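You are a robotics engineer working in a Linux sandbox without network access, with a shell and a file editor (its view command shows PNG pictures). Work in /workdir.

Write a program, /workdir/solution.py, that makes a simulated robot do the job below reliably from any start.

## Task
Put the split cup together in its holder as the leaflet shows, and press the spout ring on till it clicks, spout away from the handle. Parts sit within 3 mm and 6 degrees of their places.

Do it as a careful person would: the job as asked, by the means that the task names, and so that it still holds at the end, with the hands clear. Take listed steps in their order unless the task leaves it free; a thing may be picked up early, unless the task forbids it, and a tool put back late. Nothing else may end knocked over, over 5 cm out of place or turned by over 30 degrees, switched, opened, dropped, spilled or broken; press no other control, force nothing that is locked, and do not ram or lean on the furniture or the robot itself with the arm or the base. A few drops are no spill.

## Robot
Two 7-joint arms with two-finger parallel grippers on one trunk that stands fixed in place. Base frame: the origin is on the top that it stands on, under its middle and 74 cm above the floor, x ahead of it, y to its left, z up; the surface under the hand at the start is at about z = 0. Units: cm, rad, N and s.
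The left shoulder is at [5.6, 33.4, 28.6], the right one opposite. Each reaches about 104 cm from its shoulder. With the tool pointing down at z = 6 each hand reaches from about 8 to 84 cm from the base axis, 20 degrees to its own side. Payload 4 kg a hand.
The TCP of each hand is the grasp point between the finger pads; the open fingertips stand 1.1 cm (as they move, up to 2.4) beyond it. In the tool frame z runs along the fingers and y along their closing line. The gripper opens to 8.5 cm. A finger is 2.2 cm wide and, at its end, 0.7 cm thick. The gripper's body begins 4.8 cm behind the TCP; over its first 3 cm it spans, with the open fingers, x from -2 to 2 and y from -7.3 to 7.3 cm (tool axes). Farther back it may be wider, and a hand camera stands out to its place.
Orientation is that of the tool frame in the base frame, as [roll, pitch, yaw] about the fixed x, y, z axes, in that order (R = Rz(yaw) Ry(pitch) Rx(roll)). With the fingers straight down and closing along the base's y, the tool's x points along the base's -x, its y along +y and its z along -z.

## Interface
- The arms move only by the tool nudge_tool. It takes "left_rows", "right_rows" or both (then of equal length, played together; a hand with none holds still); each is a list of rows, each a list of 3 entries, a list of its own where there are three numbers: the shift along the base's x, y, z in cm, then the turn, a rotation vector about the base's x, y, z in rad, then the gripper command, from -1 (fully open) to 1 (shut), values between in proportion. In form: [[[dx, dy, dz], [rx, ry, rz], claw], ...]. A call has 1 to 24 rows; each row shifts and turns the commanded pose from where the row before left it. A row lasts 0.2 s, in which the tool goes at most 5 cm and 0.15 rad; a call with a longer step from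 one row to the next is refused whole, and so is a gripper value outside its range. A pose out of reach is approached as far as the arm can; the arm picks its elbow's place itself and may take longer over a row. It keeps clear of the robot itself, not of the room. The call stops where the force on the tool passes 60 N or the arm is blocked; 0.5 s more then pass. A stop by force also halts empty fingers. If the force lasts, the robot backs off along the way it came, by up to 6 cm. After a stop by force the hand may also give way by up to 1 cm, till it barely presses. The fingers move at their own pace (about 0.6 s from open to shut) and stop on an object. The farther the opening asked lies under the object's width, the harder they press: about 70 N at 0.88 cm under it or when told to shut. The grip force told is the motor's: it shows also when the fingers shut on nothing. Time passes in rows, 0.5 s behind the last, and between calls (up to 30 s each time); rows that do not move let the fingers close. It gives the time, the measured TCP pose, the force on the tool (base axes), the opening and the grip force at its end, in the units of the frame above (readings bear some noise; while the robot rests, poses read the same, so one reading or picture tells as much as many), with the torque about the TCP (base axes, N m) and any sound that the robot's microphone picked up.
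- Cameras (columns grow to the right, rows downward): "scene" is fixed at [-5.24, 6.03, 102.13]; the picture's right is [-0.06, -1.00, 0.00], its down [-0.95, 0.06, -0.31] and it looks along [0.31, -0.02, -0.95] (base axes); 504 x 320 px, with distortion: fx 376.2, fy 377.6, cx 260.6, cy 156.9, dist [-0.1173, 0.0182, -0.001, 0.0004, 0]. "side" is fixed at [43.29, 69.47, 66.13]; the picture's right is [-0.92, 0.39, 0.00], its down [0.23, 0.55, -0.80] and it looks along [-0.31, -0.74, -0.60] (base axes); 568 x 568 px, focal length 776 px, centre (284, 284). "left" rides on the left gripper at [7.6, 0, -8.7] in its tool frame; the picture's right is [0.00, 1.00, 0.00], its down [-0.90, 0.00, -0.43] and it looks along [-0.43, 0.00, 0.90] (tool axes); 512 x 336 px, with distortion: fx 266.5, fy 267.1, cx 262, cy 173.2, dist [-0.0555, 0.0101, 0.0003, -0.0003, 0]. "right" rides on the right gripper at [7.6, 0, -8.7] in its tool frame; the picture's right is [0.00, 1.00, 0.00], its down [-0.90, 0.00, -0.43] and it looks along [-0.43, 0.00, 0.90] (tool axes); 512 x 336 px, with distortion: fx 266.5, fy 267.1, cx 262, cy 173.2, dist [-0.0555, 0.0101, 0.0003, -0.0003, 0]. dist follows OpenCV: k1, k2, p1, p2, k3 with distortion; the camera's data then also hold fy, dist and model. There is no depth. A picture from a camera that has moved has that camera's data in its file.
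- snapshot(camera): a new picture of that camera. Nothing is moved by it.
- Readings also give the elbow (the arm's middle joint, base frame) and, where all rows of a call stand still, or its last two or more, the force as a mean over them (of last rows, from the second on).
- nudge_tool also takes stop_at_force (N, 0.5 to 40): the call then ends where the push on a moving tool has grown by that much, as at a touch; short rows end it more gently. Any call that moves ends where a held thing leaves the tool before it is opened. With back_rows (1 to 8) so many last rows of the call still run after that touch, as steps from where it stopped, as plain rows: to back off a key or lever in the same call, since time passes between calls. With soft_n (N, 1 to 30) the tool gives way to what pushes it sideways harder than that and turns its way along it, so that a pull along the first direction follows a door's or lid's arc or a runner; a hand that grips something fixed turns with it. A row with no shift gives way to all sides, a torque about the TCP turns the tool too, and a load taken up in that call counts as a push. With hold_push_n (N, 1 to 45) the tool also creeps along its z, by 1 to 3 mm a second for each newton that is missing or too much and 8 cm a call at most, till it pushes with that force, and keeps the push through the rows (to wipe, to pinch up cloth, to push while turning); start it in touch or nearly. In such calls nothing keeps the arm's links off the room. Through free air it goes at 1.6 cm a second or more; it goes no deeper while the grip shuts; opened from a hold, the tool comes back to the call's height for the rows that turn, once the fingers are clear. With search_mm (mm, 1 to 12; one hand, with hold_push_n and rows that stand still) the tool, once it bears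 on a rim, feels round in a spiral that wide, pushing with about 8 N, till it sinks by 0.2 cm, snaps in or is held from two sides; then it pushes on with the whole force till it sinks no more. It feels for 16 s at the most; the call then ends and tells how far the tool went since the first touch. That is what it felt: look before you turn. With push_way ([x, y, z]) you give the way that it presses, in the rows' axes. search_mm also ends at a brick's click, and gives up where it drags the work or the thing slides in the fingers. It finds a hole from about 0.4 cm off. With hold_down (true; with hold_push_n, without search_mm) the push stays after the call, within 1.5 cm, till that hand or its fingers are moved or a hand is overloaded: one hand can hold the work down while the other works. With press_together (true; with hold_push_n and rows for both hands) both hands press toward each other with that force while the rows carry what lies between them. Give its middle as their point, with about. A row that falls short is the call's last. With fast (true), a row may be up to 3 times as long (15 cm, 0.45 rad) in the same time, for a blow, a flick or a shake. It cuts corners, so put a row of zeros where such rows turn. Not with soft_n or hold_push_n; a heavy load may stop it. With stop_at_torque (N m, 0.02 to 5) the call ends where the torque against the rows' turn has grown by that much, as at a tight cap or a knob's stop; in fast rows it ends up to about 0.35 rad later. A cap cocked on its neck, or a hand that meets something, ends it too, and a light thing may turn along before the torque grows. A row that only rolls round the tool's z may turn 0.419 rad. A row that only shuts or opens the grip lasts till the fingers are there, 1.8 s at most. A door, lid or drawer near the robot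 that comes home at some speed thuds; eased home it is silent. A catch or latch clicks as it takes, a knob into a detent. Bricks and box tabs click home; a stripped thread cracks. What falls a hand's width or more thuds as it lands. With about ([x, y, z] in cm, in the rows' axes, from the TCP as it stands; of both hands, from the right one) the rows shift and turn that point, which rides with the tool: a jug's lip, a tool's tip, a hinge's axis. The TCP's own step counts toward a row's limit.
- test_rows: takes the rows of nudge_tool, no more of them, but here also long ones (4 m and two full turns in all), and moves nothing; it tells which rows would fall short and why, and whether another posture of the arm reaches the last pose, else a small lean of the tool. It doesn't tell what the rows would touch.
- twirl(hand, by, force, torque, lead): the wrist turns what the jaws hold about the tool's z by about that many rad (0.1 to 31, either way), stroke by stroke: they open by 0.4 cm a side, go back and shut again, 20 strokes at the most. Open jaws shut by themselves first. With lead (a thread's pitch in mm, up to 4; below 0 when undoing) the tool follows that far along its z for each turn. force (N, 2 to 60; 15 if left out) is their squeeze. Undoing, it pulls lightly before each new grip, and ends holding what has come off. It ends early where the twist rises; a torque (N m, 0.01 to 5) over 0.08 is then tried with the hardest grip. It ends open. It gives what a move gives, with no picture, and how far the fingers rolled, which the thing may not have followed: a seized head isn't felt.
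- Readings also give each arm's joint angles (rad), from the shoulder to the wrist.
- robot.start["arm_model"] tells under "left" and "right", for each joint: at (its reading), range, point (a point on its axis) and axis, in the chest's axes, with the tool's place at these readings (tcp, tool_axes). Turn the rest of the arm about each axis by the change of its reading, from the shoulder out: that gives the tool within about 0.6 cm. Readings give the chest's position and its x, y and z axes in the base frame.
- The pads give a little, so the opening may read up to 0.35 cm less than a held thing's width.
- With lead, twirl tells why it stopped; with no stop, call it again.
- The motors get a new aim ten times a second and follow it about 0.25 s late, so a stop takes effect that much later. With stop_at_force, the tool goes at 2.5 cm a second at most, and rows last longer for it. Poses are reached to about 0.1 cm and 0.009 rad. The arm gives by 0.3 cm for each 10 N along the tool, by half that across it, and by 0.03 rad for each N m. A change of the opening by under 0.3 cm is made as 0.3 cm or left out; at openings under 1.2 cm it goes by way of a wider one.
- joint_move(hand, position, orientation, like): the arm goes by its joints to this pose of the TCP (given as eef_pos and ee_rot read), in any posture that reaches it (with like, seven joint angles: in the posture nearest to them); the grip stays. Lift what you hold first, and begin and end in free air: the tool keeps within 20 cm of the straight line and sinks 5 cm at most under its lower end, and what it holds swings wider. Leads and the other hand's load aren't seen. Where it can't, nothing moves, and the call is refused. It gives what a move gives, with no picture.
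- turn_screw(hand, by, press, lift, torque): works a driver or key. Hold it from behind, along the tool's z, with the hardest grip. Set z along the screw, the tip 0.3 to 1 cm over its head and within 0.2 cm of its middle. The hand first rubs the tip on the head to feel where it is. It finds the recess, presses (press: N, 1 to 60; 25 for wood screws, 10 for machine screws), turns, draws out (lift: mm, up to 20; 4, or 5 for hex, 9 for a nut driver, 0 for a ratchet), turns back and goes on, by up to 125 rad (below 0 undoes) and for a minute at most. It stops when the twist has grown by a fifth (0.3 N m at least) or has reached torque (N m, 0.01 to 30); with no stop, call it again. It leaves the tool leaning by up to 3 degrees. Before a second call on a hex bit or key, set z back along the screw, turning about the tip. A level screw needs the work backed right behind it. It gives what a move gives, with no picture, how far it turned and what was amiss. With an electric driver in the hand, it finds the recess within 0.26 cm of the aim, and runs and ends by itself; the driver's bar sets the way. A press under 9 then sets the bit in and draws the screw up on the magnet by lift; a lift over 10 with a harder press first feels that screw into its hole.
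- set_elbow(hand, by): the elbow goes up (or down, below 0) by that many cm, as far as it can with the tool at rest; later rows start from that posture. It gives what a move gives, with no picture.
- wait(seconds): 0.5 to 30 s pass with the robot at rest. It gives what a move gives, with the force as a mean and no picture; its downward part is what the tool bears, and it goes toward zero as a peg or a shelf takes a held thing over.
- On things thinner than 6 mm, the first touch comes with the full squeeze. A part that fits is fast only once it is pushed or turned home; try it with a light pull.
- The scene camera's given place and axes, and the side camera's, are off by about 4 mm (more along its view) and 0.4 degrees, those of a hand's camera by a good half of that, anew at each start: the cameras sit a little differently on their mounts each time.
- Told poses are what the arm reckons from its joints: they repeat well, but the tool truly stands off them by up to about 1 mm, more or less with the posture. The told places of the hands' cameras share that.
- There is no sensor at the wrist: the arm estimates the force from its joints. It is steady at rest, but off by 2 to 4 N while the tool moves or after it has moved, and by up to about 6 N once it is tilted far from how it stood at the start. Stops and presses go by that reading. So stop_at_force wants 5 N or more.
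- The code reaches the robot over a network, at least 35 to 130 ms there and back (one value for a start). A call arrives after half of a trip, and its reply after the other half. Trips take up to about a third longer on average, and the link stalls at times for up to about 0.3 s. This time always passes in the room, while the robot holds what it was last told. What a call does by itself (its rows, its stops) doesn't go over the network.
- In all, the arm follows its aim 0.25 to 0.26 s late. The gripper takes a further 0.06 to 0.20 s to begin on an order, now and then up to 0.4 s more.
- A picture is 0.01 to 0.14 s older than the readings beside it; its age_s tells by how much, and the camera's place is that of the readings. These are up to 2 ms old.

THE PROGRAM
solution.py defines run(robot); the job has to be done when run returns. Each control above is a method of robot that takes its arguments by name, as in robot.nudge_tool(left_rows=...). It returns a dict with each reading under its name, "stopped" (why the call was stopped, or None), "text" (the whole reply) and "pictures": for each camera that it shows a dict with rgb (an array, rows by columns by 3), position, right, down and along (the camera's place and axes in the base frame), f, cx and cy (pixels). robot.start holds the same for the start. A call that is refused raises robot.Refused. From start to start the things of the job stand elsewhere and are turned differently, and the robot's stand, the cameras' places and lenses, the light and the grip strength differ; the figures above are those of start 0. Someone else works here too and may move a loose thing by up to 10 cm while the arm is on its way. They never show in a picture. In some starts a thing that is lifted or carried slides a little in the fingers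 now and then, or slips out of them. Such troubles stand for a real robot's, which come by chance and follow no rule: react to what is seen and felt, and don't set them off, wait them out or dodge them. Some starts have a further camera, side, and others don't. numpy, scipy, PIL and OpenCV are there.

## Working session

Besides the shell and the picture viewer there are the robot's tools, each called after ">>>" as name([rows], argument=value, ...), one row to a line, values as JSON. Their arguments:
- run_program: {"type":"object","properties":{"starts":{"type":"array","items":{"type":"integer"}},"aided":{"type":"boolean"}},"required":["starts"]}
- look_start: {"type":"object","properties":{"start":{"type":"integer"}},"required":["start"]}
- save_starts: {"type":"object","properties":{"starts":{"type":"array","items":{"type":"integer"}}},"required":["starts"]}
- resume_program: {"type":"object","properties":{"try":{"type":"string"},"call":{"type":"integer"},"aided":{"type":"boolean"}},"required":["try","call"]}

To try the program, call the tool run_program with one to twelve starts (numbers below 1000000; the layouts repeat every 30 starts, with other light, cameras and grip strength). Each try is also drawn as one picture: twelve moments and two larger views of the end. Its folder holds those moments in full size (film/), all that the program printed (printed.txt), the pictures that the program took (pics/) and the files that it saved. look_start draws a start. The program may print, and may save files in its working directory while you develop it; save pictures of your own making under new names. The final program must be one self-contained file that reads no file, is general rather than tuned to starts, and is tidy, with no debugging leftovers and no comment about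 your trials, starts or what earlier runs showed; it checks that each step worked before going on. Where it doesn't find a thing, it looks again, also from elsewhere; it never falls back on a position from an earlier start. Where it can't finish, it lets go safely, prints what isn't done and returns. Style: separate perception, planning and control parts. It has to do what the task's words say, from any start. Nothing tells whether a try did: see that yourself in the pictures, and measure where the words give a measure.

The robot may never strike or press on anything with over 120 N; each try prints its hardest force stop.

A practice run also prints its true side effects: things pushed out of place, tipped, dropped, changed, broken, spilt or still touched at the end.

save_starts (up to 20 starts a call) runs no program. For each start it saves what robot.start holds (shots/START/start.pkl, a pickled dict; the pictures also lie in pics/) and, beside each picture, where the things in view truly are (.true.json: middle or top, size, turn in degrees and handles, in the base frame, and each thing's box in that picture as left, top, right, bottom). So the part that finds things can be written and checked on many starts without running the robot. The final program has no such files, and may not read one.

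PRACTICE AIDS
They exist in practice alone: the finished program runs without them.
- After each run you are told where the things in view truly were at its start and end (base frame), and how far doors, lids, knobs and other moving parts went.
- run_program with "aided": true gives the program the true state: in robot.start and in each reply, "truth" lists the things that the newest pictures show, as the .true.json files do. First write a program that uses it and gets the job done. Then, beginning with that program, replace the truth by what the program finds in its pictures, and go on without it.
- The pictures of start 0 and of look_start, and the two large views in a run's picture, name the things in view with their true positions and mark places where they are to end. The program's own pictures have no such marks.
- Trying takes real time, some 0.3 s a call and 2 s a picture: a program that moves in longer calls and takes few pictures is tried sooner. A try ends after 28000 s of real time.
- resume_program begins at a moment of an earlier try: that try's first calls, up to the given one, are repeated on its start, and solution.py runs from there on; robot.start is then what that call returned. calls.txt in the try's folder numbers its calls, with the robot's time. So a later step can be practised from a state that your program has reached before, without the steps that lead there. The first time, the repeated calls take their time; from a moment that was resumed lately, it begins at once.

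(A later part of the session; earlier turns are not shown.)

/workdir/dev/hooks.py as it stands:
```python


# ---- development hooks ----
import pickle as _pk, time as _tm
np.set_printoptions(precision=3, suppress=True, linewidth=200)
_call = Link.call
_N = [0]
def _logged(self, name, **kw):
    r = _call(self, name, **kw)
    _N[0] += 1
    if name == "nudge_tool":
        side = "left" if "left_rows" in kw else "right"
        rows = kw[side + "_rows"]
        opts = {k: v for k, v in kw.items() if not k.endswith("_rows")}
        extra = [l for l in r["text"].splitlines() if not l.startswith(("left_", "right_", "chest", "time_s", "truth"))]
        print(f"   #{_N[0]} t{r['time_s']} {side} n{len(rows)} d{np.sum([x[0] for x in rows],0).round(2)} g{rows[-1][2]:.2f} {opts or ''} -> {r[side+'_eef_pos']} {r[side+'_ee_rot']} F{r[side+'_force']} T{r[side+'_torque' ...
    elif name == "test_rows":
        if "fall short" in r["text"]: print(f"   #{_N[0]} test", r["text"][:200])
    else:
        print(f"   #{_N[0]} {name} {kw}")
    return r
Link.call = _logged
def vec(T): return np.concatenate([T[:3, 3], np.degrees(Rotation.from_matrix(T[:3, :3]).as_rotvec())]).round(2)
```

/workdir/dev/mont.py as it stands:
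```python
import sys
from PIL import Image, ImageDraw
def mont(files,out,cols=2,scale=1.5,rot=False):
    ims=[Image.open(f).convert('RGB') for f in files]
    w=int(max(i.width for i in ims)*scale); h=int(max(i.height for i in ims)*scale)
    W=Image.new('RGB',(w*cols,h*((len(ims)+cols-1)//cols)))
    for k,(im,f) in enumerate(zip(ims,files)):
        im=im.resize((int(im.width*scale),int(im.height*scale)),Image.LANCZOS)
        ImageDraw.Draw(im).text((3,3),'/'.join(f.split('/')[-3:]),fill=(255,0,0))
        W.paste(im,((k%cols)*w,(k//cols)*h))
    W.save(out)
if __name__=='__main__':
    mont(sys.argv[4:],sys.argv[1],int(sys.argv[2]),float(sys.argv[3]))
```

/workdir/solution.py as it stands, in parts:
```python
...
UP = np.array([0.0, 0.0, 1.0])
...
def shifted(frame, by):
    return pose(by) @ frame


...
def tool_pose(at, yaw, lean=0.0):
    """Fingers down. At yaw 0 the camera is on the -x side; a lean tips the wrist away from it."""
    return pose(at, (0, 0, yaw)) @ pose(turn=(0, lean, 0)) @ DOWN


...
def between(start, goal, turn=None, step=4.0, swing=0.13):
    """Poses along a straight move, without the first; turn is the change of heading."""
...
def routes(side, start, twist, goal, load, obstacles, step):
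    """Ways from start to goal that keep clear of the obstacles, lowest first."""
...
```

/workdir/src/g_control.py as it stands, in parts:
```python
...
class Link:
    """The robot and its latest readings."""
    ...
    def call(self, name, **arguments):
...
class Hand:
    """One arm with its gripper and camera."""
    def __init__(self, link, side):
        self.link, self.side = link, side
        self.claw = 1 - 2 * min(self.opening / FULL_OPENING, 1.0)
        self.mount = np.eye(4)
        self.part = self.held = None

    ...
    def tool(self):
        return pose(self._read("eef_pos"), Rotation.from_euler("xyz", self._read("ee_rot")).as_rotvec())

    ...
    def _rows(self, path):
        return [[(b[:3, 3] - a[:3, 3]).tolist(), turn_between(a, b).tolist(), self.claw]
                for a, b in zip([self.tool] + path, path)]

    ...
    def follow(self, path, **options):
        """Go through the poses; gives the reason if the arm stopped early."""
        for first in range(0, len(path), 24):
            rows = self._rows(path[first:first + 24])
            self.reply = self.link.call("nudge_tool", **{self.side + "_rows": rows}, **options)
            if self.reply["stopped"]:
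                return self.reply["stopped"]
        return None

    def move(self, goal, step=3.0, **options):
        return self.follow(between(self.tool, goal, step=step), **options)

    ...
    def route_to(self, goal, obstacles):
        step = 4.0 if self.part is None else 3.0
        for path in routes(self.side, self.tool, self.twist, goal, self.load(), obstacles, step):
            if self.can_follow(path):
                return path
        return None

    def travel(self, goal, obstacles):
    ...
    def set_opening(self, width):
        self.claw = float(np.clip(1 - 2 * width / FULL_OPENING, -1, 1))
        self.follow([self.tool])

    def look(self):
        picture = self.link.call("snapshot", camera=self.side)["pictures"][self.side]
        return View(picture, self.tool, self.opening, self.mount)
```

```bash
cd /workdir; ls runs/007_start6/pics | grep png | tr '\n' ' '; python3 dev/mont.py v/a.png 3 1.25 $(ls runs/007_start6/pics/*_left.png | sed -n '6p;7p;10p') $(ls runs/007_start6/pics/*_right.png | tail -n 14 | sed -n '1p;2p;5p;6p;7p;11p;12p;13p;14p')
```

```text
000_left.png 000_right.png 000_scene.png 000_side.png 007_left.png 012_right.png 018_left.png 021_left.png 025_left.png 029_left.png 032_left.png 041_left.png 044_left.png 046_left.png 057_left.png 062_left.png 064_left.png 074_left.png 076_left.png 080_left.png 091_left.png 096_left.png 098_left.png 108_left.png 110_left.png 114_left.png 125_left.png 130_left.png 132_left.png 141_left.png 143_left.png 148_left.png 158_left.png 162_left.png 165_left.png 174_left.png 176_left.png 178_left.png 188_left.png 194_right.png 197_right.png 200_right.png 205_right.png 207_right.png 213_right.png 216_right.png 220_right.png 229_right.png 233_right.png 235_right.png 242_right.png 244_right.png 248_right.png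 251_right.png 256_right.png 259_right.png 263_right.png 269_right.png 273_right.png 278_right.png 284_right.png 288_right.png 304_right.png 
```

View /workdir/v/a.png

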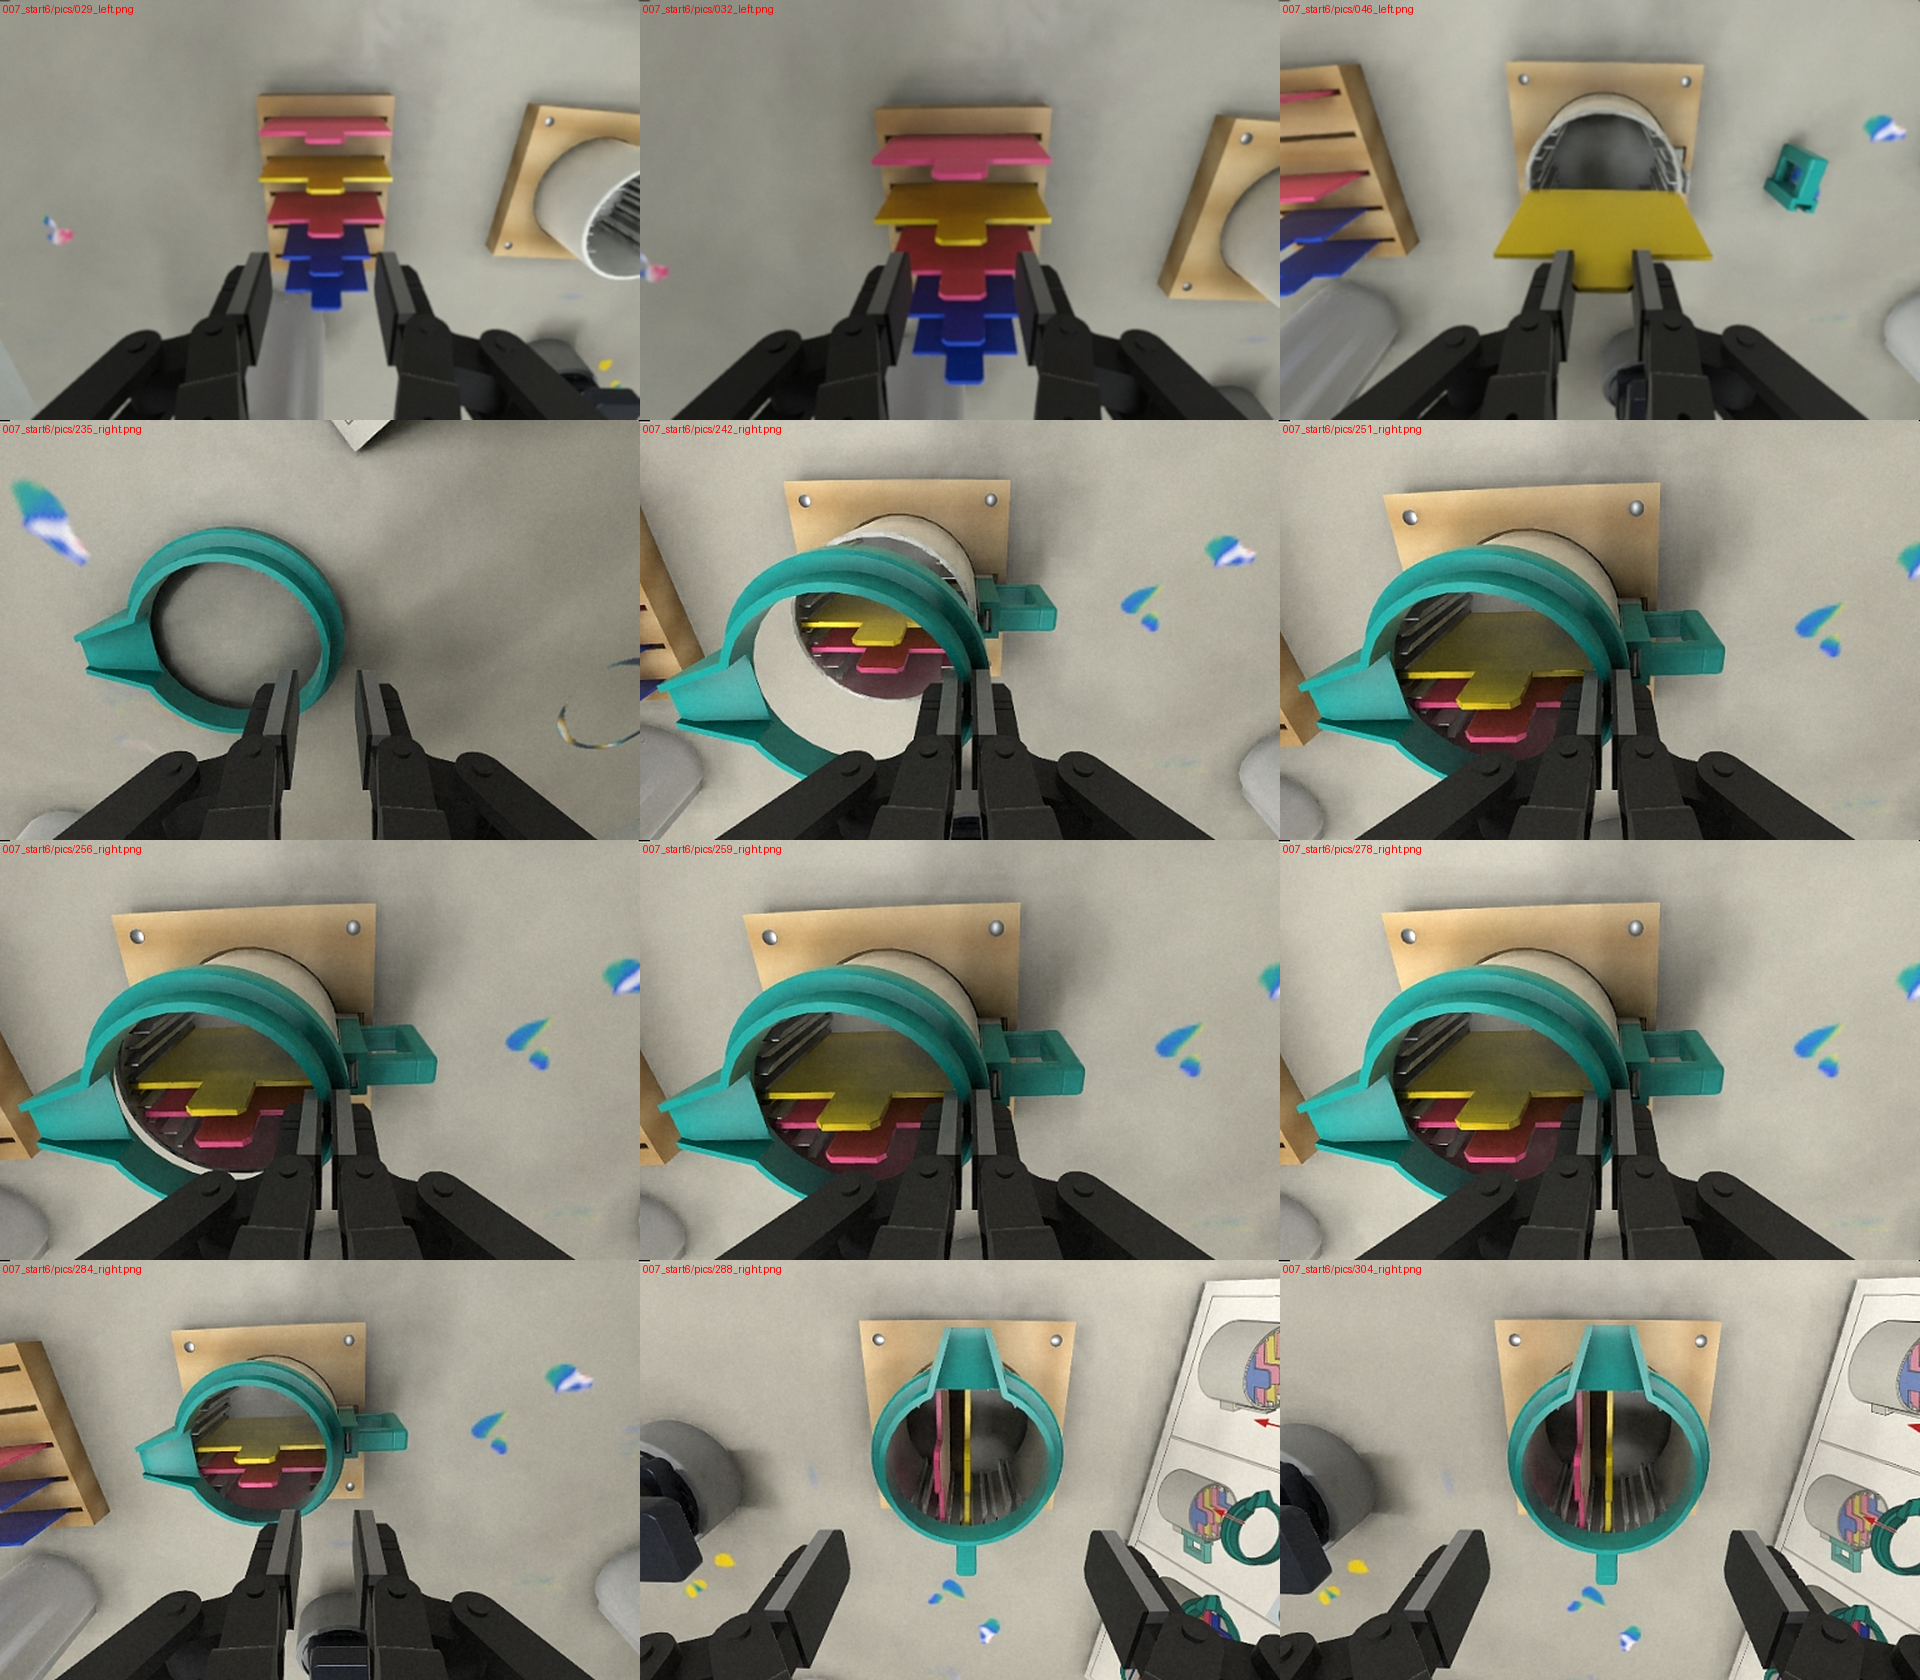

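```bash
cd /workdir; python3 - <<'E'
p='src/g_control.py'; s=open(p).read()
s=s.replace('''        self.mount = np.eye(4)
''','''        self.aim, self.mount = self.tool, np.eye(4)
''')
s=s.replace("zip([self.tool] + path, path)","zip([self.aim] + path, path)")
s=s.replace('''            rows = self._rows(path[first:first + 24])
            self.reply = self.link.call("nudge_tool", **{self.side + "_rows": rows}, **options)
            if self.reply["stopped"]:
                return self.reply["stopped"]
''','''            piece = path[first:first + 24]
            reply = self.link.call("nudge_tool", **{self.side + "_rows": self._rows(piece)}, **options)
            stopped = reply["stopped"] or ("out of reach" if "out of reach" in reply["text"] else None)
            self.aim = self.tool if stopped else piece[-1]
            if stopped:
                return stopped
''')
s=s.replace("between(self.tool, goal, step=step)","between(self.aim, goal, step=step)").replace("routes(self.side, self.tool,","routes(self.side, self.aim,").replace("self.follow([self.tool])","self.follow([self.aim])")
open(p,'w').write(s)
E
cat > dev/e5.py <<'E'

def run(robot):
    link=Link(robot); L=Hand(link,'left'); R=Hand(link,'right')
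    for h in (L,R): h.move(shifted(h.tool,UP*max(0,38-h.tool[2,3])))
    def go(h,t):
        try: h.travel(t,[]); return True
        except Trouble as e: print('TROUBLE',e)
    for h,t in ((R,tool_pose((26,-32,38),np.pi/2)),(L,tool_pose((26,28,38),-np.pi/2)),(L,tool_pose((24,8,38),np.pi))):
        if go(h,t): h.look()
    go(L,tool_pose((32,42,38),np.pi))
    if go(R,tool_pose((38,-8,38),np.pi,0.2)): R.look()
    go(R,tool_pose((32,-42,38),np.pi))
    link.call('snapshot',camera='scene')
E
cat src/[a-g]_*.py dev/hooks.py dev/e5.py > solution.py
```

```text
(no output)
```

>>> run_program(starts=[0,1,2,3,4,5,6,7,8,9,10,11], aided=true)

```text
start 0: the program ran to its end; ended at 34 s after 21 calls; force stops 0; side effects: none; picture: runs/008_start0/film.png
truly, at the start (base frame, cm): medium divider middle [27.1, 17.3, 5.4], turned 179.0 degrees; narrow divider middle [20.7, 17.4, 5.4], turned 179.0 degrees; wide divider middle [30.3, 17.2, 5.4], turned 179.0 degrees; medium divider middle [33.5, 17.2, 5.4], turned 179.0 degrees; narrow divider middle [23.9, 17.3, 5.4], turned 179.0 degrees; cup handle middle [11.8, 12.8, 2.4], turned 138.0 degrees; spout ring middle [22.5, -22.2, 1.2], turned -128.0 degrees; cup leaflet middle [48.9, 4.7, 13.3], turned -95.0 degrees; split cup middle [20.0, -0.6, 4.6], turned -180.0 degrees; divider rack middle [27.1, 17.3, 1.3], turned -91.0 degrees
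truly, at the end (base frame, cm): medium divider middle [27.1, 17.3, 5.4], turned 179.0 degrees; narrow divider middle [20.7, 17.4, 5.4], turned 179.0 degrees; wide divider middle [30.3, 17.2, 5.4], turned 179.0 degrees; medium divider middle [33.5, 17.2, 5.4], turned 179.0 degrees; narrow divider middle [23.9, 17.3, 5.4], turned 179.0 degrees; cup handle middle [11.8, 12.8, 2.4], turned 138.0 degrees; spout ring middle [22.5, -22.2, 1.2], turned -128.0 degrees; divider rack middle [27.1, 17.3, 1.3], turned -91.0 degrees
   #1 t1.0 left n2 d[0.   0.   4.25] g-1.00  -> [44.79, 30.79, 38.04] [3.141, 0.002, -3.14] F[1.0, -0.2, -1.8] T[-0.09, 0.1, -0.19] w8.53 j7 2.665 ["left joints allow a turn about the tool's z of: [0.873, -6.109]"]
   #2 t2.4 right n4 d[ 0.    0.   10.77] g-1.00  -> [45.7, -4.87, 38.05] [3.14, 0.0, -3.14] F[1.9, 0.1, -1.2] T[-0.13, 0.55, 0.0] w8.53 j7 2.454 ["right joints allow a turn about the tool's z of: [6.283, -0.698]"]
   #4 t8.0 right n24 d[-12.79 -17.62   0.  ] g-1.00  -> [33.03, -22.36, 37.98] [-3.14, 0.0, 0.079] F[1.9, -0.3, -0.8] T[0.16, 0.7, 0.22] w8.53 j7 -0.297 ["right joints allow a turn about the tool's z of: [2.793, -3.316]"]
   #5 t11.2 right n13 d[-6.93 -9.55  0.  ] g-1.00  -> [26.09, -31.81, 37.99] [3.138, 0.004, -1.574] F[0.7, 0.5, -0.2] T[-0.19, 0.45, -0.15] w8.53 j7 -1.676 ["right joints allow a turn about the tool's z of: [1.571, -6.109]"]
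   #6 snapshot {'camera': 'right'}
   #8 t16.8 left n24 d[-12.22  -1.8    0.  ] g-1.00  -> [32.6, 28.83, 37.94] [3.141, -0.002, -0.078] F[-0.6, 0.9, -0.1] T[-0.01, 0.05, -0.07] w8.53 j7 0.14 ["left joints allow a turn about the tool's z of: [2.967, -4.189]"]
   #9 t20.0 left n13 d[-6.62 -0.98  0.  ] g-1.00  -> [25.95, 27.79, 37.96] [3.138, -0.002, 1.578] F[1.3, -0.3, -1.4] T[0.03, 0.26, 0.02] w8.53 j7 -0.925 ["left joints allow a turn about the tool's z of: [4.887, -2.618]"]
   #10 snapshot {'camera': 'left'}
   #12 t23.5 left n13 d[ -2. -20.   0.] g-1.00  -> [23.92, 7.74, 37.97] [-3.142, 0.0, -0.024] F[-0.7, -2.1, -1.1] T[0.15, -0.02, -0.13] w8.53 j7 -0.26 ["left joints allow a turn about the tool's z of: [3.84, -3.316]"]
   #13 snapshot {'camera': 'left'}
   #15 t26.9 left n9 d[ 8. 34.  0.] g-1.00  -> [32.0, 41.7, 37.99] [-3.14, 0.0, -0.005] F[0.0, -0.3, 0.0] T[-0.08, -0.03, -0.12] w8.53 j7 0.41 ["left joints allow a turn about the tool's z of: [2.618, -4.538]"]
   #17 t30.3 right n13 d[12. 24.  0.] g-1.00  -> [38.03, -7.76, 38.02] [3.14, -0.203, 0.005] F[0.1, -0.2, -0.5] T[-0.17, 0.25, 0.16] w8.53 j7 -0.824 ["right joints allow a turn about the tool's z of: [2.269, -4.014]"]
   #18 snapshot {'camera': 'right'}
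   #20 t33.7 right n9 d[ -6. -34.   0.] g-1.00  -> [32.05, -41.79, 38.0] [-3.141, -0.005, 0.009] F[1.4, 0.8, -0.4] T[-0.25, 0.46, -0.09] w8.53 j7 0.288 ["right joints allow a turn about the tool's z of: [3.316, -2.793]"]
   #21 snapshot {'camera': 'scene'}

start 1: the program ran to its end; ended at 27 s after 20 calls; force stops 0; side effects: none; picture: runs/008_start1/film.png
truly, at the start (base frame, cm): medium divider middle [30.9, 25.7, 5.4], turned 154.0 degrees; narrow divider middle [25.1, 28.5, 5.4], turned 154.0 degrees; wide divider middle [33.7, 24.2, 5.4], turned 154.0 degrees; medium divider middle [36.6, 22.8, 5.4], turned 154.0 degrees; narrow divider middle [28.0, 27.1, 5.4], turned 154.0 degrees; cup handle middle [31.2, -5.1, 2.4], turned -61.0 degrees; spout ring middle [16.9, -22.3, 1.2], turned -10.0 degrees; split cup middle [35.0, 4.4, 4.6], turned -180.0 degrees; cup leaflet middle [59.9, -5.9, 13.3], turned -78.0 degrees; divider rack middle [30.9, 25.7, 1.3], turned -116.0 degrees
truly, at the end (base frame, cm): medium divider middle [30.9, 25.7, 5.4], turned 154.0 degrees; narrow divider middle [25.1, 28.5, 5.4], turned 154.0 degrees; wide divider middle [33.7, 24.2, 5.4], turned 154.0 degrees; medium divider middle [36.6, 22.8, 5.4], turned 154.0 degrees; narrow divider middle [28.0, 27.1, 5.4], turned 154.0 degrees; cup handle middle [31.2, -5.1, 2.4], turned -61.0 degrees; spout ring middle [16.9, -22.3, 1.2], turned -10.0 degrees; divider rack middle [30.9, 25.7, 1.3], turned -116.0 degrees
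   #1 t0.8 left n1 d[0.   0.   2.01] g-1.00  -> [45.47, 43.21, 38.0] [3.14, 0.002, -3.14] F[0.1, 0.4, 1.1] T[-0.13, 0.34, -0.2] w8.5 j7 -2.676 ["left joints allow a turn about the tool's z of: [5.934, -1.047]"]
   #2 t2.3 right n4 d[ 0.    0.   11.43] g-1.00  -> [37.65, -1.34, 38.1] [-3.141, 0.002, 3.141] F[0.0, 0.9, 0.5] T[-0.32, 0.03, -0.05] w8.5 j7 2.344 ["right joints allow a turn about the tool's z of: [6.109, -0.698]"]
   #4 t7.8 right n24 d[ -7.52 -19.94   0.  ] g-1.00  -> [30.18, -21.22, 38.03] [-3.135, -0.002, 0.077] F[0.6, 0.5, 1.1] T[-0.08, 0.02, 0.18] w8.5 j7 -0.41 ["right joints allow a turn about the tool's z of: [2.618, -3.491]"]
   #5 t11.1 right n13 d[ -4.08 -10.8    0.  ] g-1.00  -> [26.12, -32.04, 38.04] [-3.138, 0.006, -1.574] F[0.1, 1.3, 0.6] T[-0.13, 0.01, 0.02] w8.5 j7 -1.73 ["right joints allow a turn about the tool's z of: [1.571, -6.109]"]
   #6 snapshot {'camera': 'right'}
   #8 t14.6 left n13 d[-19.44 -15.24   0.  ] g-1.00  -> [25.94, 28.03, 37.99] [3.136, -0.005, 1.565] F[-0.4, 0.7, 0.4] T[-0.13, 0.4, -0.09] w8.5 j7 -2.023 ["left joints allow a turn about the tool's z of: [6.283, -1.222]"]
   #9 snapshot {'camera': 'left'}
   #11 t18.1 left n13 d[ -2. -20.   0.] g-1.00  -> [23.96, 7.92, 38.01] [-3.138, 0.002, -0.007] F[0.5, 1.4, 0.0] T[-0.26, 0.42, -0.06] w8.5 j7 -0.944 ["left joints allow a turn about the tool's z of: [4.014, -2.094]"]
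   #12 snapshot {'camera': 'left'}
   #14 t20.9 left n9 d[ 8. 34.  0.] g-1.00  -> [31.96, 42.05, 38.04] [3.142, 0.001, -0.004] F[-1.4, 1.8, 1.5] T[-0.26, -0.02, 0.01] w8.5 j7 -0.014 ["left joints allow a turn about the tool's z of: [4.014, -3.316]"]
   #16 t24.4 right n13 d[12. 24.  0.] g-1.00  -> [38.09, -7.87, 38.02] [-3.141, -0.195, -0.009] F[-0.2, 0.3, 1.4] T[-0.27, -0.09, 0.09] w8.5 j7 -0.806 ["right joints allow a turn about the tool's z of: [2.269, -3.84]"]
   #17 snapshot {'camera': 'right'}
   #19 t27.3 right n9 d[ -6. -34.   0.] g-1.00  -> [32.01, -42.0, 38.0] [-3.137, 0.0, -0.002] F[1.6, 1.4, -0.2] T[-0.2, 0.23, 0.11] w8.5 j7 0.253 ["right joints allow a turn about the tool's z of: [3.316, -4.014]"]
   #20 snapshot {'camera': 'scene'}

start 2: the program ran to its end; ended at 26 s after 20 calls; force stops 0; side effects: none; picture: runs/008_start2/film.png
truly, at the start (base frame, cm): medium divider middle [14.1, 20.1, 5.4], turned -175.0 degrees; narrow divider middle [7.7, 19.5, 5.4], turned -175.0 degrees; wide divider middle [17.2, 20.4, 5.4], turned -175.0 degrees; medium divider middle [20.4, 20.7, 5.4], turned -175.0 degrees; narrow divider middle [10.9, 19.8, 5.4], turned -175.0 degrees; cup handle middle [8.1, 2.0, 2.4], turned 177.0 degrees; spout ring middle [27.3, -11.9, 1.2], turned 39.0 degrees; cup leaflet middle [48.0, 5.0, 13.3], turned -89.0 degrees; split cup middle [20.0, 4.4, 4.6], turned -180.0 degrees; divider rack middle [14.1, 20.1, 1.3], turned -85.0 degrees
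truly, at the end (base frame, cm): medium divider middle [14.1, 20.1, 5.4], turned -175.0 degrees; narrow divider middle [7.7, 19.5, 5.4], turned -175.0 degrees; wide divider middle [17.2, 20.4, 5.4], turned -175.0 degrees; medium divider middle [20.4, 20.7, 5.4], turned -175.0 degrees; narrow divider middle [10.9, 19.8, 5.4], turned -175.0 degrees; cup handle middle [8.1, 2.0, 2.4], turned 177.0 degrees; spout ring middle [27.3, -11.9, 1.2], turned 39.0 degrees
   #1 t0.8 left n1 d[0.   0.   2.25] g-1.00  -> [38.19, 46.7, 38.04] [3.14, 0.002, -3.14] F[0.3, -0.2, 0.2] T[0.14, -0.07, 0.13] w8.52 j7 -2.69 ["left joints allow a turn about the tool's z of: [5.76, -0.349]"]
   #2 t1.7 right n2 d[0.  0.  4.9] g-1.00  -> [37.5, 2.18, 37.97] [3.14, 0.0, -3.141] F[-2.0, 0.5, -0.4] T[-0.12, -0.3, 0.1] w8.52 j7 2.328 ["right joints allow a turn about the tool's z of: [6.109, -0.873]"]
   #4 t7.2 right n24 d[ -7.5  -22.16   0.  ] g-1.00  -> [30.15, -19.9, 38.01] [-3.138, 0.0, 0.082] F[0.2, 0.3, -0.6] T[-0.14, 0.02, 0.01] w8.52 j7 -0.466 ["right joints allow a turn about the tool's z of: [2.618, -4.712]"]
   #5 t10.3 right n13 d[ -4.07 -12.     0.  ] g-1.00  -> [26.09, -31.95, 38.0] [-3.14, 0.003, -1.579] F[-0.6, 0.1, -0.8] T[-0.03, 0.08, 0.09] w8.52 j7 -1.817 ["right joints allow a turn about the tool's z of: [1.396, -6.109]"]
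   #6 snapshot {'camera': 'right'}
   #8 t13.7 left n13 d[-12.21 -18.68   0.  ] g-1.00  -> [25.97, 27.91, 37.96] [3.138, 0.0, 1.569] F[1.9, -0.5, 1.0] T[0.29, 0.13, 0.08] w8.52 j7 -1.861 ["left joints allow a turn about the tool's z of: [6.283, -1.396]"]
   #9 snapshot {'camera': 'left'}
   #11 t17.1 left n13 d[ -2. -20.   0.] g-1.00  -> [23.99, 7.88, 38.02] [3.141, 0.002, -0.007] F[0.4, -0.5, 0.8] T[0.14, -0.07, 0.28] w8.52 j7 -0.935 ["left joints allow a turn about the tool's z of: [3.84, -2.094]"]
   #12 snapshot {'camera': 'left'}
   #14 t20.3 left n9 d[ 8. 34.  0.] g-1.00  -> [32.08, 41.89, 37.99] [-3.14, -0.002, 0.002] F[0.9, -0.5, 1.7] T[0.12, -0.02, 0.03] w8.52 j7 0.211 ["left joints allow a turn about the tool's z of: [4.014, -3.316]"]
   #16 t23.6 right n13 d[12. 24.  0.] g-1.00  -> [38.01, -7.79, 37.98] [3.14, -0.197, 0.006] F[-1.3, 0.2, 0.3] T[-0.12, -0.17, 0.26] w8.52 j7 -0.773 ["right joints allow a turn about the tool's z of: [2.269, -3.84]"]
   #17 snapshot {'camera': 'right'}
   #19 t26.2 right n9 d[ -6. -34.   0.] g-1.00  -> [32.0, -41.93, 38.02] [-3.138, -0.004, -0.003] F[-0.3, -0.2, -0.4] T[0.03, 0.12, 0.0] w8.52 j7 0.202 ["right joints allow a turn about the tool's z of: [3.316, -4.014]"]
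   #20 snapshot {'camera': 'scene'}

start 3: the program ran to its end; ended at 32 s after 21 calls; force stops 0; side effects: none; picture: runs/008_start3/film.png
truly, at the start (base frame, cm): medium divider middle [44.1, 18.9, 5.4], turned -178.0 degrees; narrow divider middle [37.7, 18.7, 5.4], turned -178.0 degrees; wide divider middle [47.3, 19.0, 5.4], turned -178.0 degrees; medium divider middle [50.5, 19.1, 5.4], turned -178.0 degrees; narrow divider middle [40.9, 18.8, 5.4], turned -178.0 degrees; cup handle middle [28.9, 11.6, 2.4], turned 164.0 degrees; spout ring middle [22.8, -19.0, 1.2], turned -96.0 degrees; divider rack middle [44.1, 18.9, 1.3], turned -88.0 degrees; cup leaflet middle [60.3, -14.6, 13.3], turned -86.0 degrees; split cup middle [35.0, -5.6, 4.6], turned -180.0 degrees
truly, at the end (base frame, cm): medium divider middle [44.1, 18.9, 5.4], turned -178.0 degrees; narrow divider middle [37.7, 18.7, 5.4], turned -178.0 degrees; wide divider middle [47.3, 19.0, 5.4], turned -178.0 degrees; medium divider middle [50.5, 19.1, 5.4], turned -178.0 degrees; narrow divider middle [40.9, 18.8, 5.4], turned -178.0 degrees; cup handle middle [28.9, 11.6, 2.4], turned 164.0 degrees; spout ring middle [22.8, -19.0, 1.2], turned -96.0 degrees
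   #1 t1.2 left n3 d[0.   0.   6.75] g-1.00  -> [39.96, 22.85, 38.01] [-3.14, 0.002, -3.14] F[0.9, 0.0, -0.7] T[0.09, 0.16, -0.13] w8.53 j7 2.796 ["left joints allow a turn about the tool's z of: [0.175, -5.934]"]
   #2 t1.9 right n1 d[0.   0.   1.39] g-1.00  -> [45.53, -6.63, 38.02] [-3.142, 0.0, 3.139] F[-1.6, 0.2, -1.2] T[-0.07, -0.23, -0.18] w8.53 j7 2.466 ["right joints allow a turn about the tool's z of: [5.934, -0.698]"]
   #4 t7.4 right n24 d[-12.66 -16.46   0.  ] g-1.00  -> [32.82, -23.21, 37.96] [-3.141, 0.004, 0.084] F[-2.6, -1.2, 0.3] T[0.29, -0.23, -0.1] w8.53 j7 -0.264 ["right joints allow a turn about the tool's z of: [2.793, -3.316]"]
   #5 t10.5 right n13 d[-6.86 -8.92  0.  ] g-1.00  -> [25.88, -32.17, 38.04] [3.14, 0.002, -1.569] F[0.1, 0.9, 0.4] T[-0.03, 0.23, -0.17] w8.53 j7 -1.623 ["right joints allow a turn about the tool's z of: [1.571, -6.109]"]
   #6 snapshot {'camera': 'right'}
   #8 t16.0 left n24 d[-9.05  3.37  0.  ] g-1.00  -> [30.82, 26.18, 37.99] [3.14, -0.002, -0.078] F[0.1, 0.8, -1.2] T[0.12, 0.03, 0.01] w8.53 j7 -0.098 ["left joints allow a turn about the tool's z of: [3.142, -4.189]"]
   #9 t19.1 left n13 d[-4.9   1.82  0.  ] g-1.00  -> [25.92, 28.04, 37.98] [-3.142, -0.002, 1.574] F[0.6, 1.0, -0.9] T[-0.12, 0.05, -0.03] w8.53 j7 -1.513 ["left joints allow a turn about the tool's z of: [5.061, -2.618]"]
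   #10 snapshot {'camera': 'left'}
   #12 t22.4 left n13 d[ -2. -20.   0.] g-1.00  -> [23.98, 7.91, 37.98] [3.141, 0.001, -0.007] F[-0.5, -0.9, 0.1] T[0.12, 0.05, -0.04] w8.53 j7 -0.942 ["left joints allow a turn about the tool's z of: [5.061, -2.094]"]
   #13 snapshot {'camera': 'left'}
   #15 t25.7 left n9 d[ 8. 34.  0.] g-1.00  -> [32.04, 41.89, 38.09] [3.142, 0.0, 0.004] F[0.9, -1.0, -1.6] T[0.15, 0.16, -0.22] w8.53 j7 0.339 ["left joints allow a turn about the tool's z of: [2.793, -3.316]"]
   #17 t28.9 right n13 d[12. 24.  0.] g-1.00  -> [37.9, -8.04, 37.98] [3.14, -0.199, -0.01] F[-1.1, -0.4, -0.2] T[0.06, -0.2, -0.2] w8.53 j7 -0.846 ["right joints allow a turn about the tool's z of: [2.269, -4.014]"]
   #18 snapshot {'camera': 'right'}
   #20 t31.5 right n9 d[ -6. -34.   0.] g-1.00  -> [31.76, -42.15, 38.0] [-3.138, 0.002, 0.0] F[0.0, 2.3, -0.7] T[-0.23, 0.16, -0.09] w8.53 j7 0.307 ["right joints allow a turn about the tool's z of: [3.316, -2.793]"]
   #21 snapshot {'camera': 'scene'}

start 4: the program ran to its end; ended at 27 s after 20 calls; force stops 0; side effects: none; picture: runs/008_start4/film.png
truly, at the start (base frame, cm): medium divider middle [26.2, 22.2, 5.4], turned 155.0 degrees; narrow divider middle [20.4, 24.9, 5.4], turned 155.0 degrees; wide divider middle [29.1, 20.9, 5.4], turned 155.0 degrees; medium divider middle [32.0, 19.5, 5.4], turned 155.0 degrees; narrow divider middle [23.3, 23.6, 5.4], turned 155.0 degrees; cup handle middle [9.2, 4.0, 2.4], turned 152.0 degrees; spout ring middle [34.5, -28.1, 1.2], turned -178.0 degrees; cup leaflet middle [48.6, 9.2, 13.3], turned -90.0 degrees; split cup middle [20.0, 4.4, 4.6], turned -180.0 degrees; divider rack middle [26.2, 22.2, 1.3], turned -115.0 degrees
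truly, at the end (base frame, cm): medium divider middle [26.2, 22.2, 5.4], turned 155.0 degrees; narrow divider middle [20.4, 24.9, 5.4], turned 155.0 degrees; wide divider middle [29.1, 20.9, 5.4], turned 155.0 degrees; medium divider middle [32.0, 19.5, 5.4], turned 155.0 degrees; narrow divider middle [23.3, 23.6, 5.4], turned 155.0 degrees; cup handle middle [9.2, 4.0, 2.4], turned 152.0 degrees; spout ring middle [34.5, -28.1, 1.2], turned -178.0 degrees; divider rack middle [26.2, 22.2, 1.3], turned -115.0 degrees
   #1 t0.8 left n1 d[0.   0.   1.84] g-1.00  -> [45.28, 43.33, 38.0] [3.141, 0.0, -3.141] F[1.1, -1.4, -2.4] T[0.24, 0.2, 0.01] w8.51 j7 -2.775 ["left joints allow a turn about the tool's z of: [6.109, -0.349]"]
   #2 t2.0 right n3 d[ 0.   -0.01  6.47] g-1.00  -> [37.42, -3.2, 38.02] [3.14, 0.0, -3.142] F[1.0, 2.2, -1.1] T[-0.3, 0.11, 0.2] w8.51 j7 2.367 ["right joints allow a turn about the tool's z of: [6.283, -0.698]"]
   #4 t7.5 right n24 d[ -7.43 -18.69   0.  ] g-1.00  -> [30.03, -21.95, 37.96] [-3.137, -0.002, 0.08] F[1.5, 2.7, 2.0] T[-0.45, 0.33, 0.12] w8.51 j7 -0.379 ["right joints allow a turn about the tool's z of: [2.618, -3.491]"]
   #5 t10.6 right n13 d[ -4.02 -10.12   0.  ] g-1.00  -> [25.98, -32.06, 37.99] [3.138, -0.002, -1.58] F[0.7, 2.7, 0.8] T[-0.44, 0.05, 0.02] w8.51 j7 -1.707 ["right joints allow a turn about the tool's z of: [1.571, -6.109]"]
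   #6 snapshot {'camera': 'right'}
   #8 t14.0 left n13 d[-19.3  -15.33   0.  ] g-1.00  -> [26.07, 27.97, 38.03] [3.142, -0.003, 1.565] F[2.1, 1.5, 0.1] T[-0.24, 0.33, -0.03] w8.51 j7 -1.864 ["left joints allow a turn about the tool's z of: [6.283, -1.396]"]
   #9 snapshot {'camera': 'left'}
   #11 t17.4 left n13 d[ -2. -20.   0.] g-1.00  -> [24.11, 7.93, 37.99] [3.14, -0.002, -0.002] F[1.0, 1.2, -1.0] T[-0.19, 0.19, 0.03] w8.51 j7 -0.939 ["left joints allow a turn about the tool's z of: [3.84, -2.094]"]
   #12 snapshot {'camera': 'left'}
   #14 t20.7 left n9 d[ 8. 34.  0.] g-1.00  -> [32.11, 41.9, 37.99] [3.14, -0.002, 0.0] F[0.5, -1.0, -0.9] T[0.07, -0.01, -0.05] w8.51 j7 0.218 ["left joints allow a turn about the tool's z of: [4.014, -3.316]"]
   #16 t24.0 right n13 d[12. 24.  0.] g-1.00  -> [38.01, -7.93, 38.0] [3.136, -0.201, 0.007] F[0.1, 0.0, 1.1] T[-0.07, -0.14, 0.03] w8.51 j7 -0.808 ["right joints allow a turn about the tool's z of: [2.269, -3.84]"]
   #17 snapshot {'camera': 'right'}
   #19 t27.2 right n9 d[ -6. -34.   0.] g-1.00  -> [32.0, -42.0, 38.01] [3.14, -0.002, 0.003] F[1.3, 2.2, -0.7] T[-0.41, 0.21, 0.16] w8.51 j7 0.276 ["right joints allow a turn about the tool's z of: [3.316, -4.014]"]
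   #20 snapshot {'camera': 'scene'}

start 5: the program ran to its end; ended at 28 s after 20 calls; force stops 0; side effects: none; picture: runs/008_start5/film.png
truly, at the start (base frame, cm): medium divider middle [25.9, 23.2, 5.4], turned -179.0 degrees; narrow divider middle [19.5, 23.1, 5.4], turned -179.0 degrees; wide divider middle [29.1, 23.2, 5.4], turned -179.0 degrees; medium divider middle [32.3, 23.2, 5.4], turned -179.0 degrees; narrow divider middle [22.7, 23.1, 5.4], turned -179.0 degrees; cup handle middle [39.8, -5.8, 2.4], turned -153.0 degrees; spout ring middle [11.1, -18.6, 1.2], turned -6.0 degrees; cup leaflet middle [54.4, 7.5, 13.3], turned -90.0 degrees; split cup middle [30.0, -0.6, 4.6], turned -180.0 degrees; divider rack middle [25.9, 23.2, 1.3], turned -89.0 degrees
truly, at the end (base frame, cm): medium divider middle [25.9, 23.2, 5.4], turned -179.0 degrees; narrow divider middle [19.5, 23.1, 5.4], turned -179.0 degrees; wide divider middle [29.1, 23.2, 5.4], turned -179.0 degrees; medium divider middle [32.3, 23.2, 5.4], turned -179.0 degrees; narrow divider middle [22.7, 23.1, 5.4], turned -179.0 degrees; cup handle middle [39.8, -5.8, 2.4], turned -153.0 degrees; spout ring middle [11.1, -18.6, 1.2], turned -6.0 degrees; divider rack middle [25.9, 23.2, 1.3], turned -89.0 degrees
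   #1 t1.4 left n4 d[ 0.    0.   11.33] g-1.00  -> [44.36, 39.04, 38.0] [3.142, 0.0, 3.141] F[-2.2, -0.2, -1.2] T[0.05, -0.47, 0.06] w8.52 j7 -2.761 ["left joints allow a turn about the tool's z of: [5.934, -1.047]"]
   #2 t2.4 right n2 d[0.01 0.   4.87] g-1.00  -> [37.65, 0.25, 38.0] [-3.142, 0.002, -3.141] F[-2.0, -2.2, -0.2] T[0.38, -0.25, -0.1] w8.52 j7 2.335 ["right joints allow a turn about the tool's z of: [6.109, -0.873]"]
   #4 t8.0 right n24 d[ -7.55 -20.91   0.  ] g-1.00  -> [30.21, -20.65, 38.0] [-3.14, 0.0, 0.085] F[-0.4, -2.3, -1.7] T[0.25, -0.04, -0.07] w8.52 j7 -0.433 ["right joints allow a turn about the tool's z of: [2.618, -4.712]"]
   #5 t11.2 right n13 d[ -4.09 -11.32   0.  ] g-1.00  -> [26.12, -32.0, 37.98] [-3.14, 0.002, -1.574] F[0.6, -1.4, -0.4] T[0.18, 0.12, -0.07] w8.52 j7 -1.763 ["right joints allow a turn about the tool's z of: [1.396, -6.109]"]
   #6 snapshot {'camera': 'right'}
   #8 t14.5 left n13 d[-18.41 -11.03   0.  ] g-1.00  -> [25.98, 28.03, 37.98] [3.138, 0.0, 1.57] F[0.7, 1.1, 1.7] T[-0.01, 0.05, 0.07] w8.52 j7 -2.135 ["left joints allow a turn about the tool's z of: [6.283, -1.047]"]
   #9 snapshot {'camera': 'left'}
   #11 t17.8 left n13 d[ -2. -20.   0.] g-1.00  -> [23.99, 7.86, 37.99] [-3.137, 0.003, -0.002] F[0.2, 0.0, 1.3] T[0.14, -0.07, 0.02] w8.52 j7 -0.953 ["left joints allow a turn about the tool's z of: [4.014, -2.094]"]
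   #12 snapshot {'camera': 'left'}
   #14 t21.1 left n9 d[ 8. 34.  0.] g-1.00  -> [32.03, 41.85, 37.94] [-3.141, 0.003, 0.002] F[-1.2, -0.8, 1.1] T[0.3, -0.2, -0.08] w8.52 j7 -0.312 ["left joints allow a turn about the tool's z of: [4.014, -3.316]"]
   #16 t24.3 right n13 d[12. 24.  0.] g-1.00  -> [38.08, -7.86, 37.98] [3.142, -0.201, 0.002] F[-1.1, -1.6, -2.5] T[0.25, -0.29, 0.01] w8.52 j7 -0.789 ["right joints allow a turn about the tool's z of: [2.269, -3.84]"]
   #17 snapshot {'camera': 'right'}
   #19 t27.6 right n9 d[ -6. -34.   0.] g-1.00  -> [32.15, -41.84, 38.03] [-3.138, 0.002, 0.0] F[-1.3, -0.9, -1.3] T[0.04, -0.12, 0.0] w8.52 j7 0.237 ["right joints allow a turn about the tool's z of: [3.316, -4.014]"]
   #20 snapshot {'camera': 'scene'}

start 6: the program ran to its end; ended at 26 s after 20 calls; force stops 0; side effects: none; picture: runs/008_start6/film.png
truly, at the start (base frame, cm): medium divider middle [23.6, 29.3, 5.4], turned -176.0 degrees; narrow divider middle [17.2, 28.9, 5.4], turned -176.0 degrees; wide divider middle [26.8, 29.5, 5.4], turned -176.0 degrees; medium divider middle [30.0, 29.7, 5.4], turned -176.0 degrees; narrow divider middle [20.4, 29.1, 5.4], turned -176.0 degrees; cup handle middle [24.0, -11.0, 2.4], turned -96.0 degrees; spout ring middle [29.2, -28.6, 1.2], turned -133.0 degrees; cup leaflet middle [50.1, -6.4, 13.3], turned -92.0 degrees; split cup middle [25.0, 4.4, 4.6], turned -180.0 degrees; divider rack middle [23.6, 29.3, 1.3], turned -86.0 degrees
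truly, at the end (base frame, cm): medium divider middle [23.6, 29.3, 5.4], turned -176.0 degrees; narrow divider middle [17.2, 28.9, 5.4], turned -176.0 degrees; wide divider middle [26.8, 29.5, 5.4], turned -176.0 degrees; medium divider middle [30.0, 29.7, 5.4], turned -176.0 degrees; narrow divider middle [20.4, 29.1, 5.4], turned -176.0 degrees; cup handle middle [24.0, -11.0, 2.4], turned -96.0 degrees; spout ring middle [29.2, -28.6, 1.2], turned -133.0 degrees; divider rack middle [23.6, 29.3, 1.3], turned -86.0 degrees
   #1 t0.8 left n1 d[0.   0.   0.66] g-1.00  -> [42.78, 45.83, 37.99] [3.142, 0.0, 3.141] F[-0.3, -0.3, -0.1] T[0.01, 0.07, -0.1] w8.51 j7 -2.669 ["left joints allow a turn about the tool's z of: [5.934, -0.349]"]
   #2 t2.0 right n3 d[0.   0.   7.99] g-1.00  -> [37.5, 3.32, 38.06] [-3.141, 0.0, -3.141] F[2.1, 0.3, -0.8] T[-0.19, 0.17, -0.12] w8.51 j7 2.304 ["right joints allow a turn about the tool's z of: [5.934, -0.873]"]
   #4 t7.6 right n24 d[ -7.43 -22.91   0.  ] g-1.00  -> [30.01, -19.45, 37.97] [3.14, 0.0, 0.077] F[-0.3, 0.5, 0.1] T[-0.06, 0.03, 0.32] w8.51 j7 -0.482 ["right joints allow a turn about the tool's z of: [2.618, -3.665]"]
   #5 t10.8 right n13 d[ -4.02 -12.41   0.  ] g-1.00  -> [25.95, -31.87, 37.97] [-3.136, 0.004, -1.579] F[0.7, -0.1, -0.3] T[0.02, 0.06, 0.15] w8.51 j7 -1.819 ["right joints allow a turn about the tool's z of: [1.396, -6.109]"]
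   #6 snapshot {'camera': 'right'}
   #8 t14.1 left n13 d[-16.8  -17.86   0.  ] g-1.00  -> [25.94, 27.98, 38.05] [3.138, 0.002, 1.571] F[-0.1, -0.2, -1.7] T[0.03, -0.03, -0.07] w8.51 j7 -1.941 ["left joints allow a turn about the tool's z of: [6.283, -1.222]"]
   #9 snapshot {'camera': 'left'}
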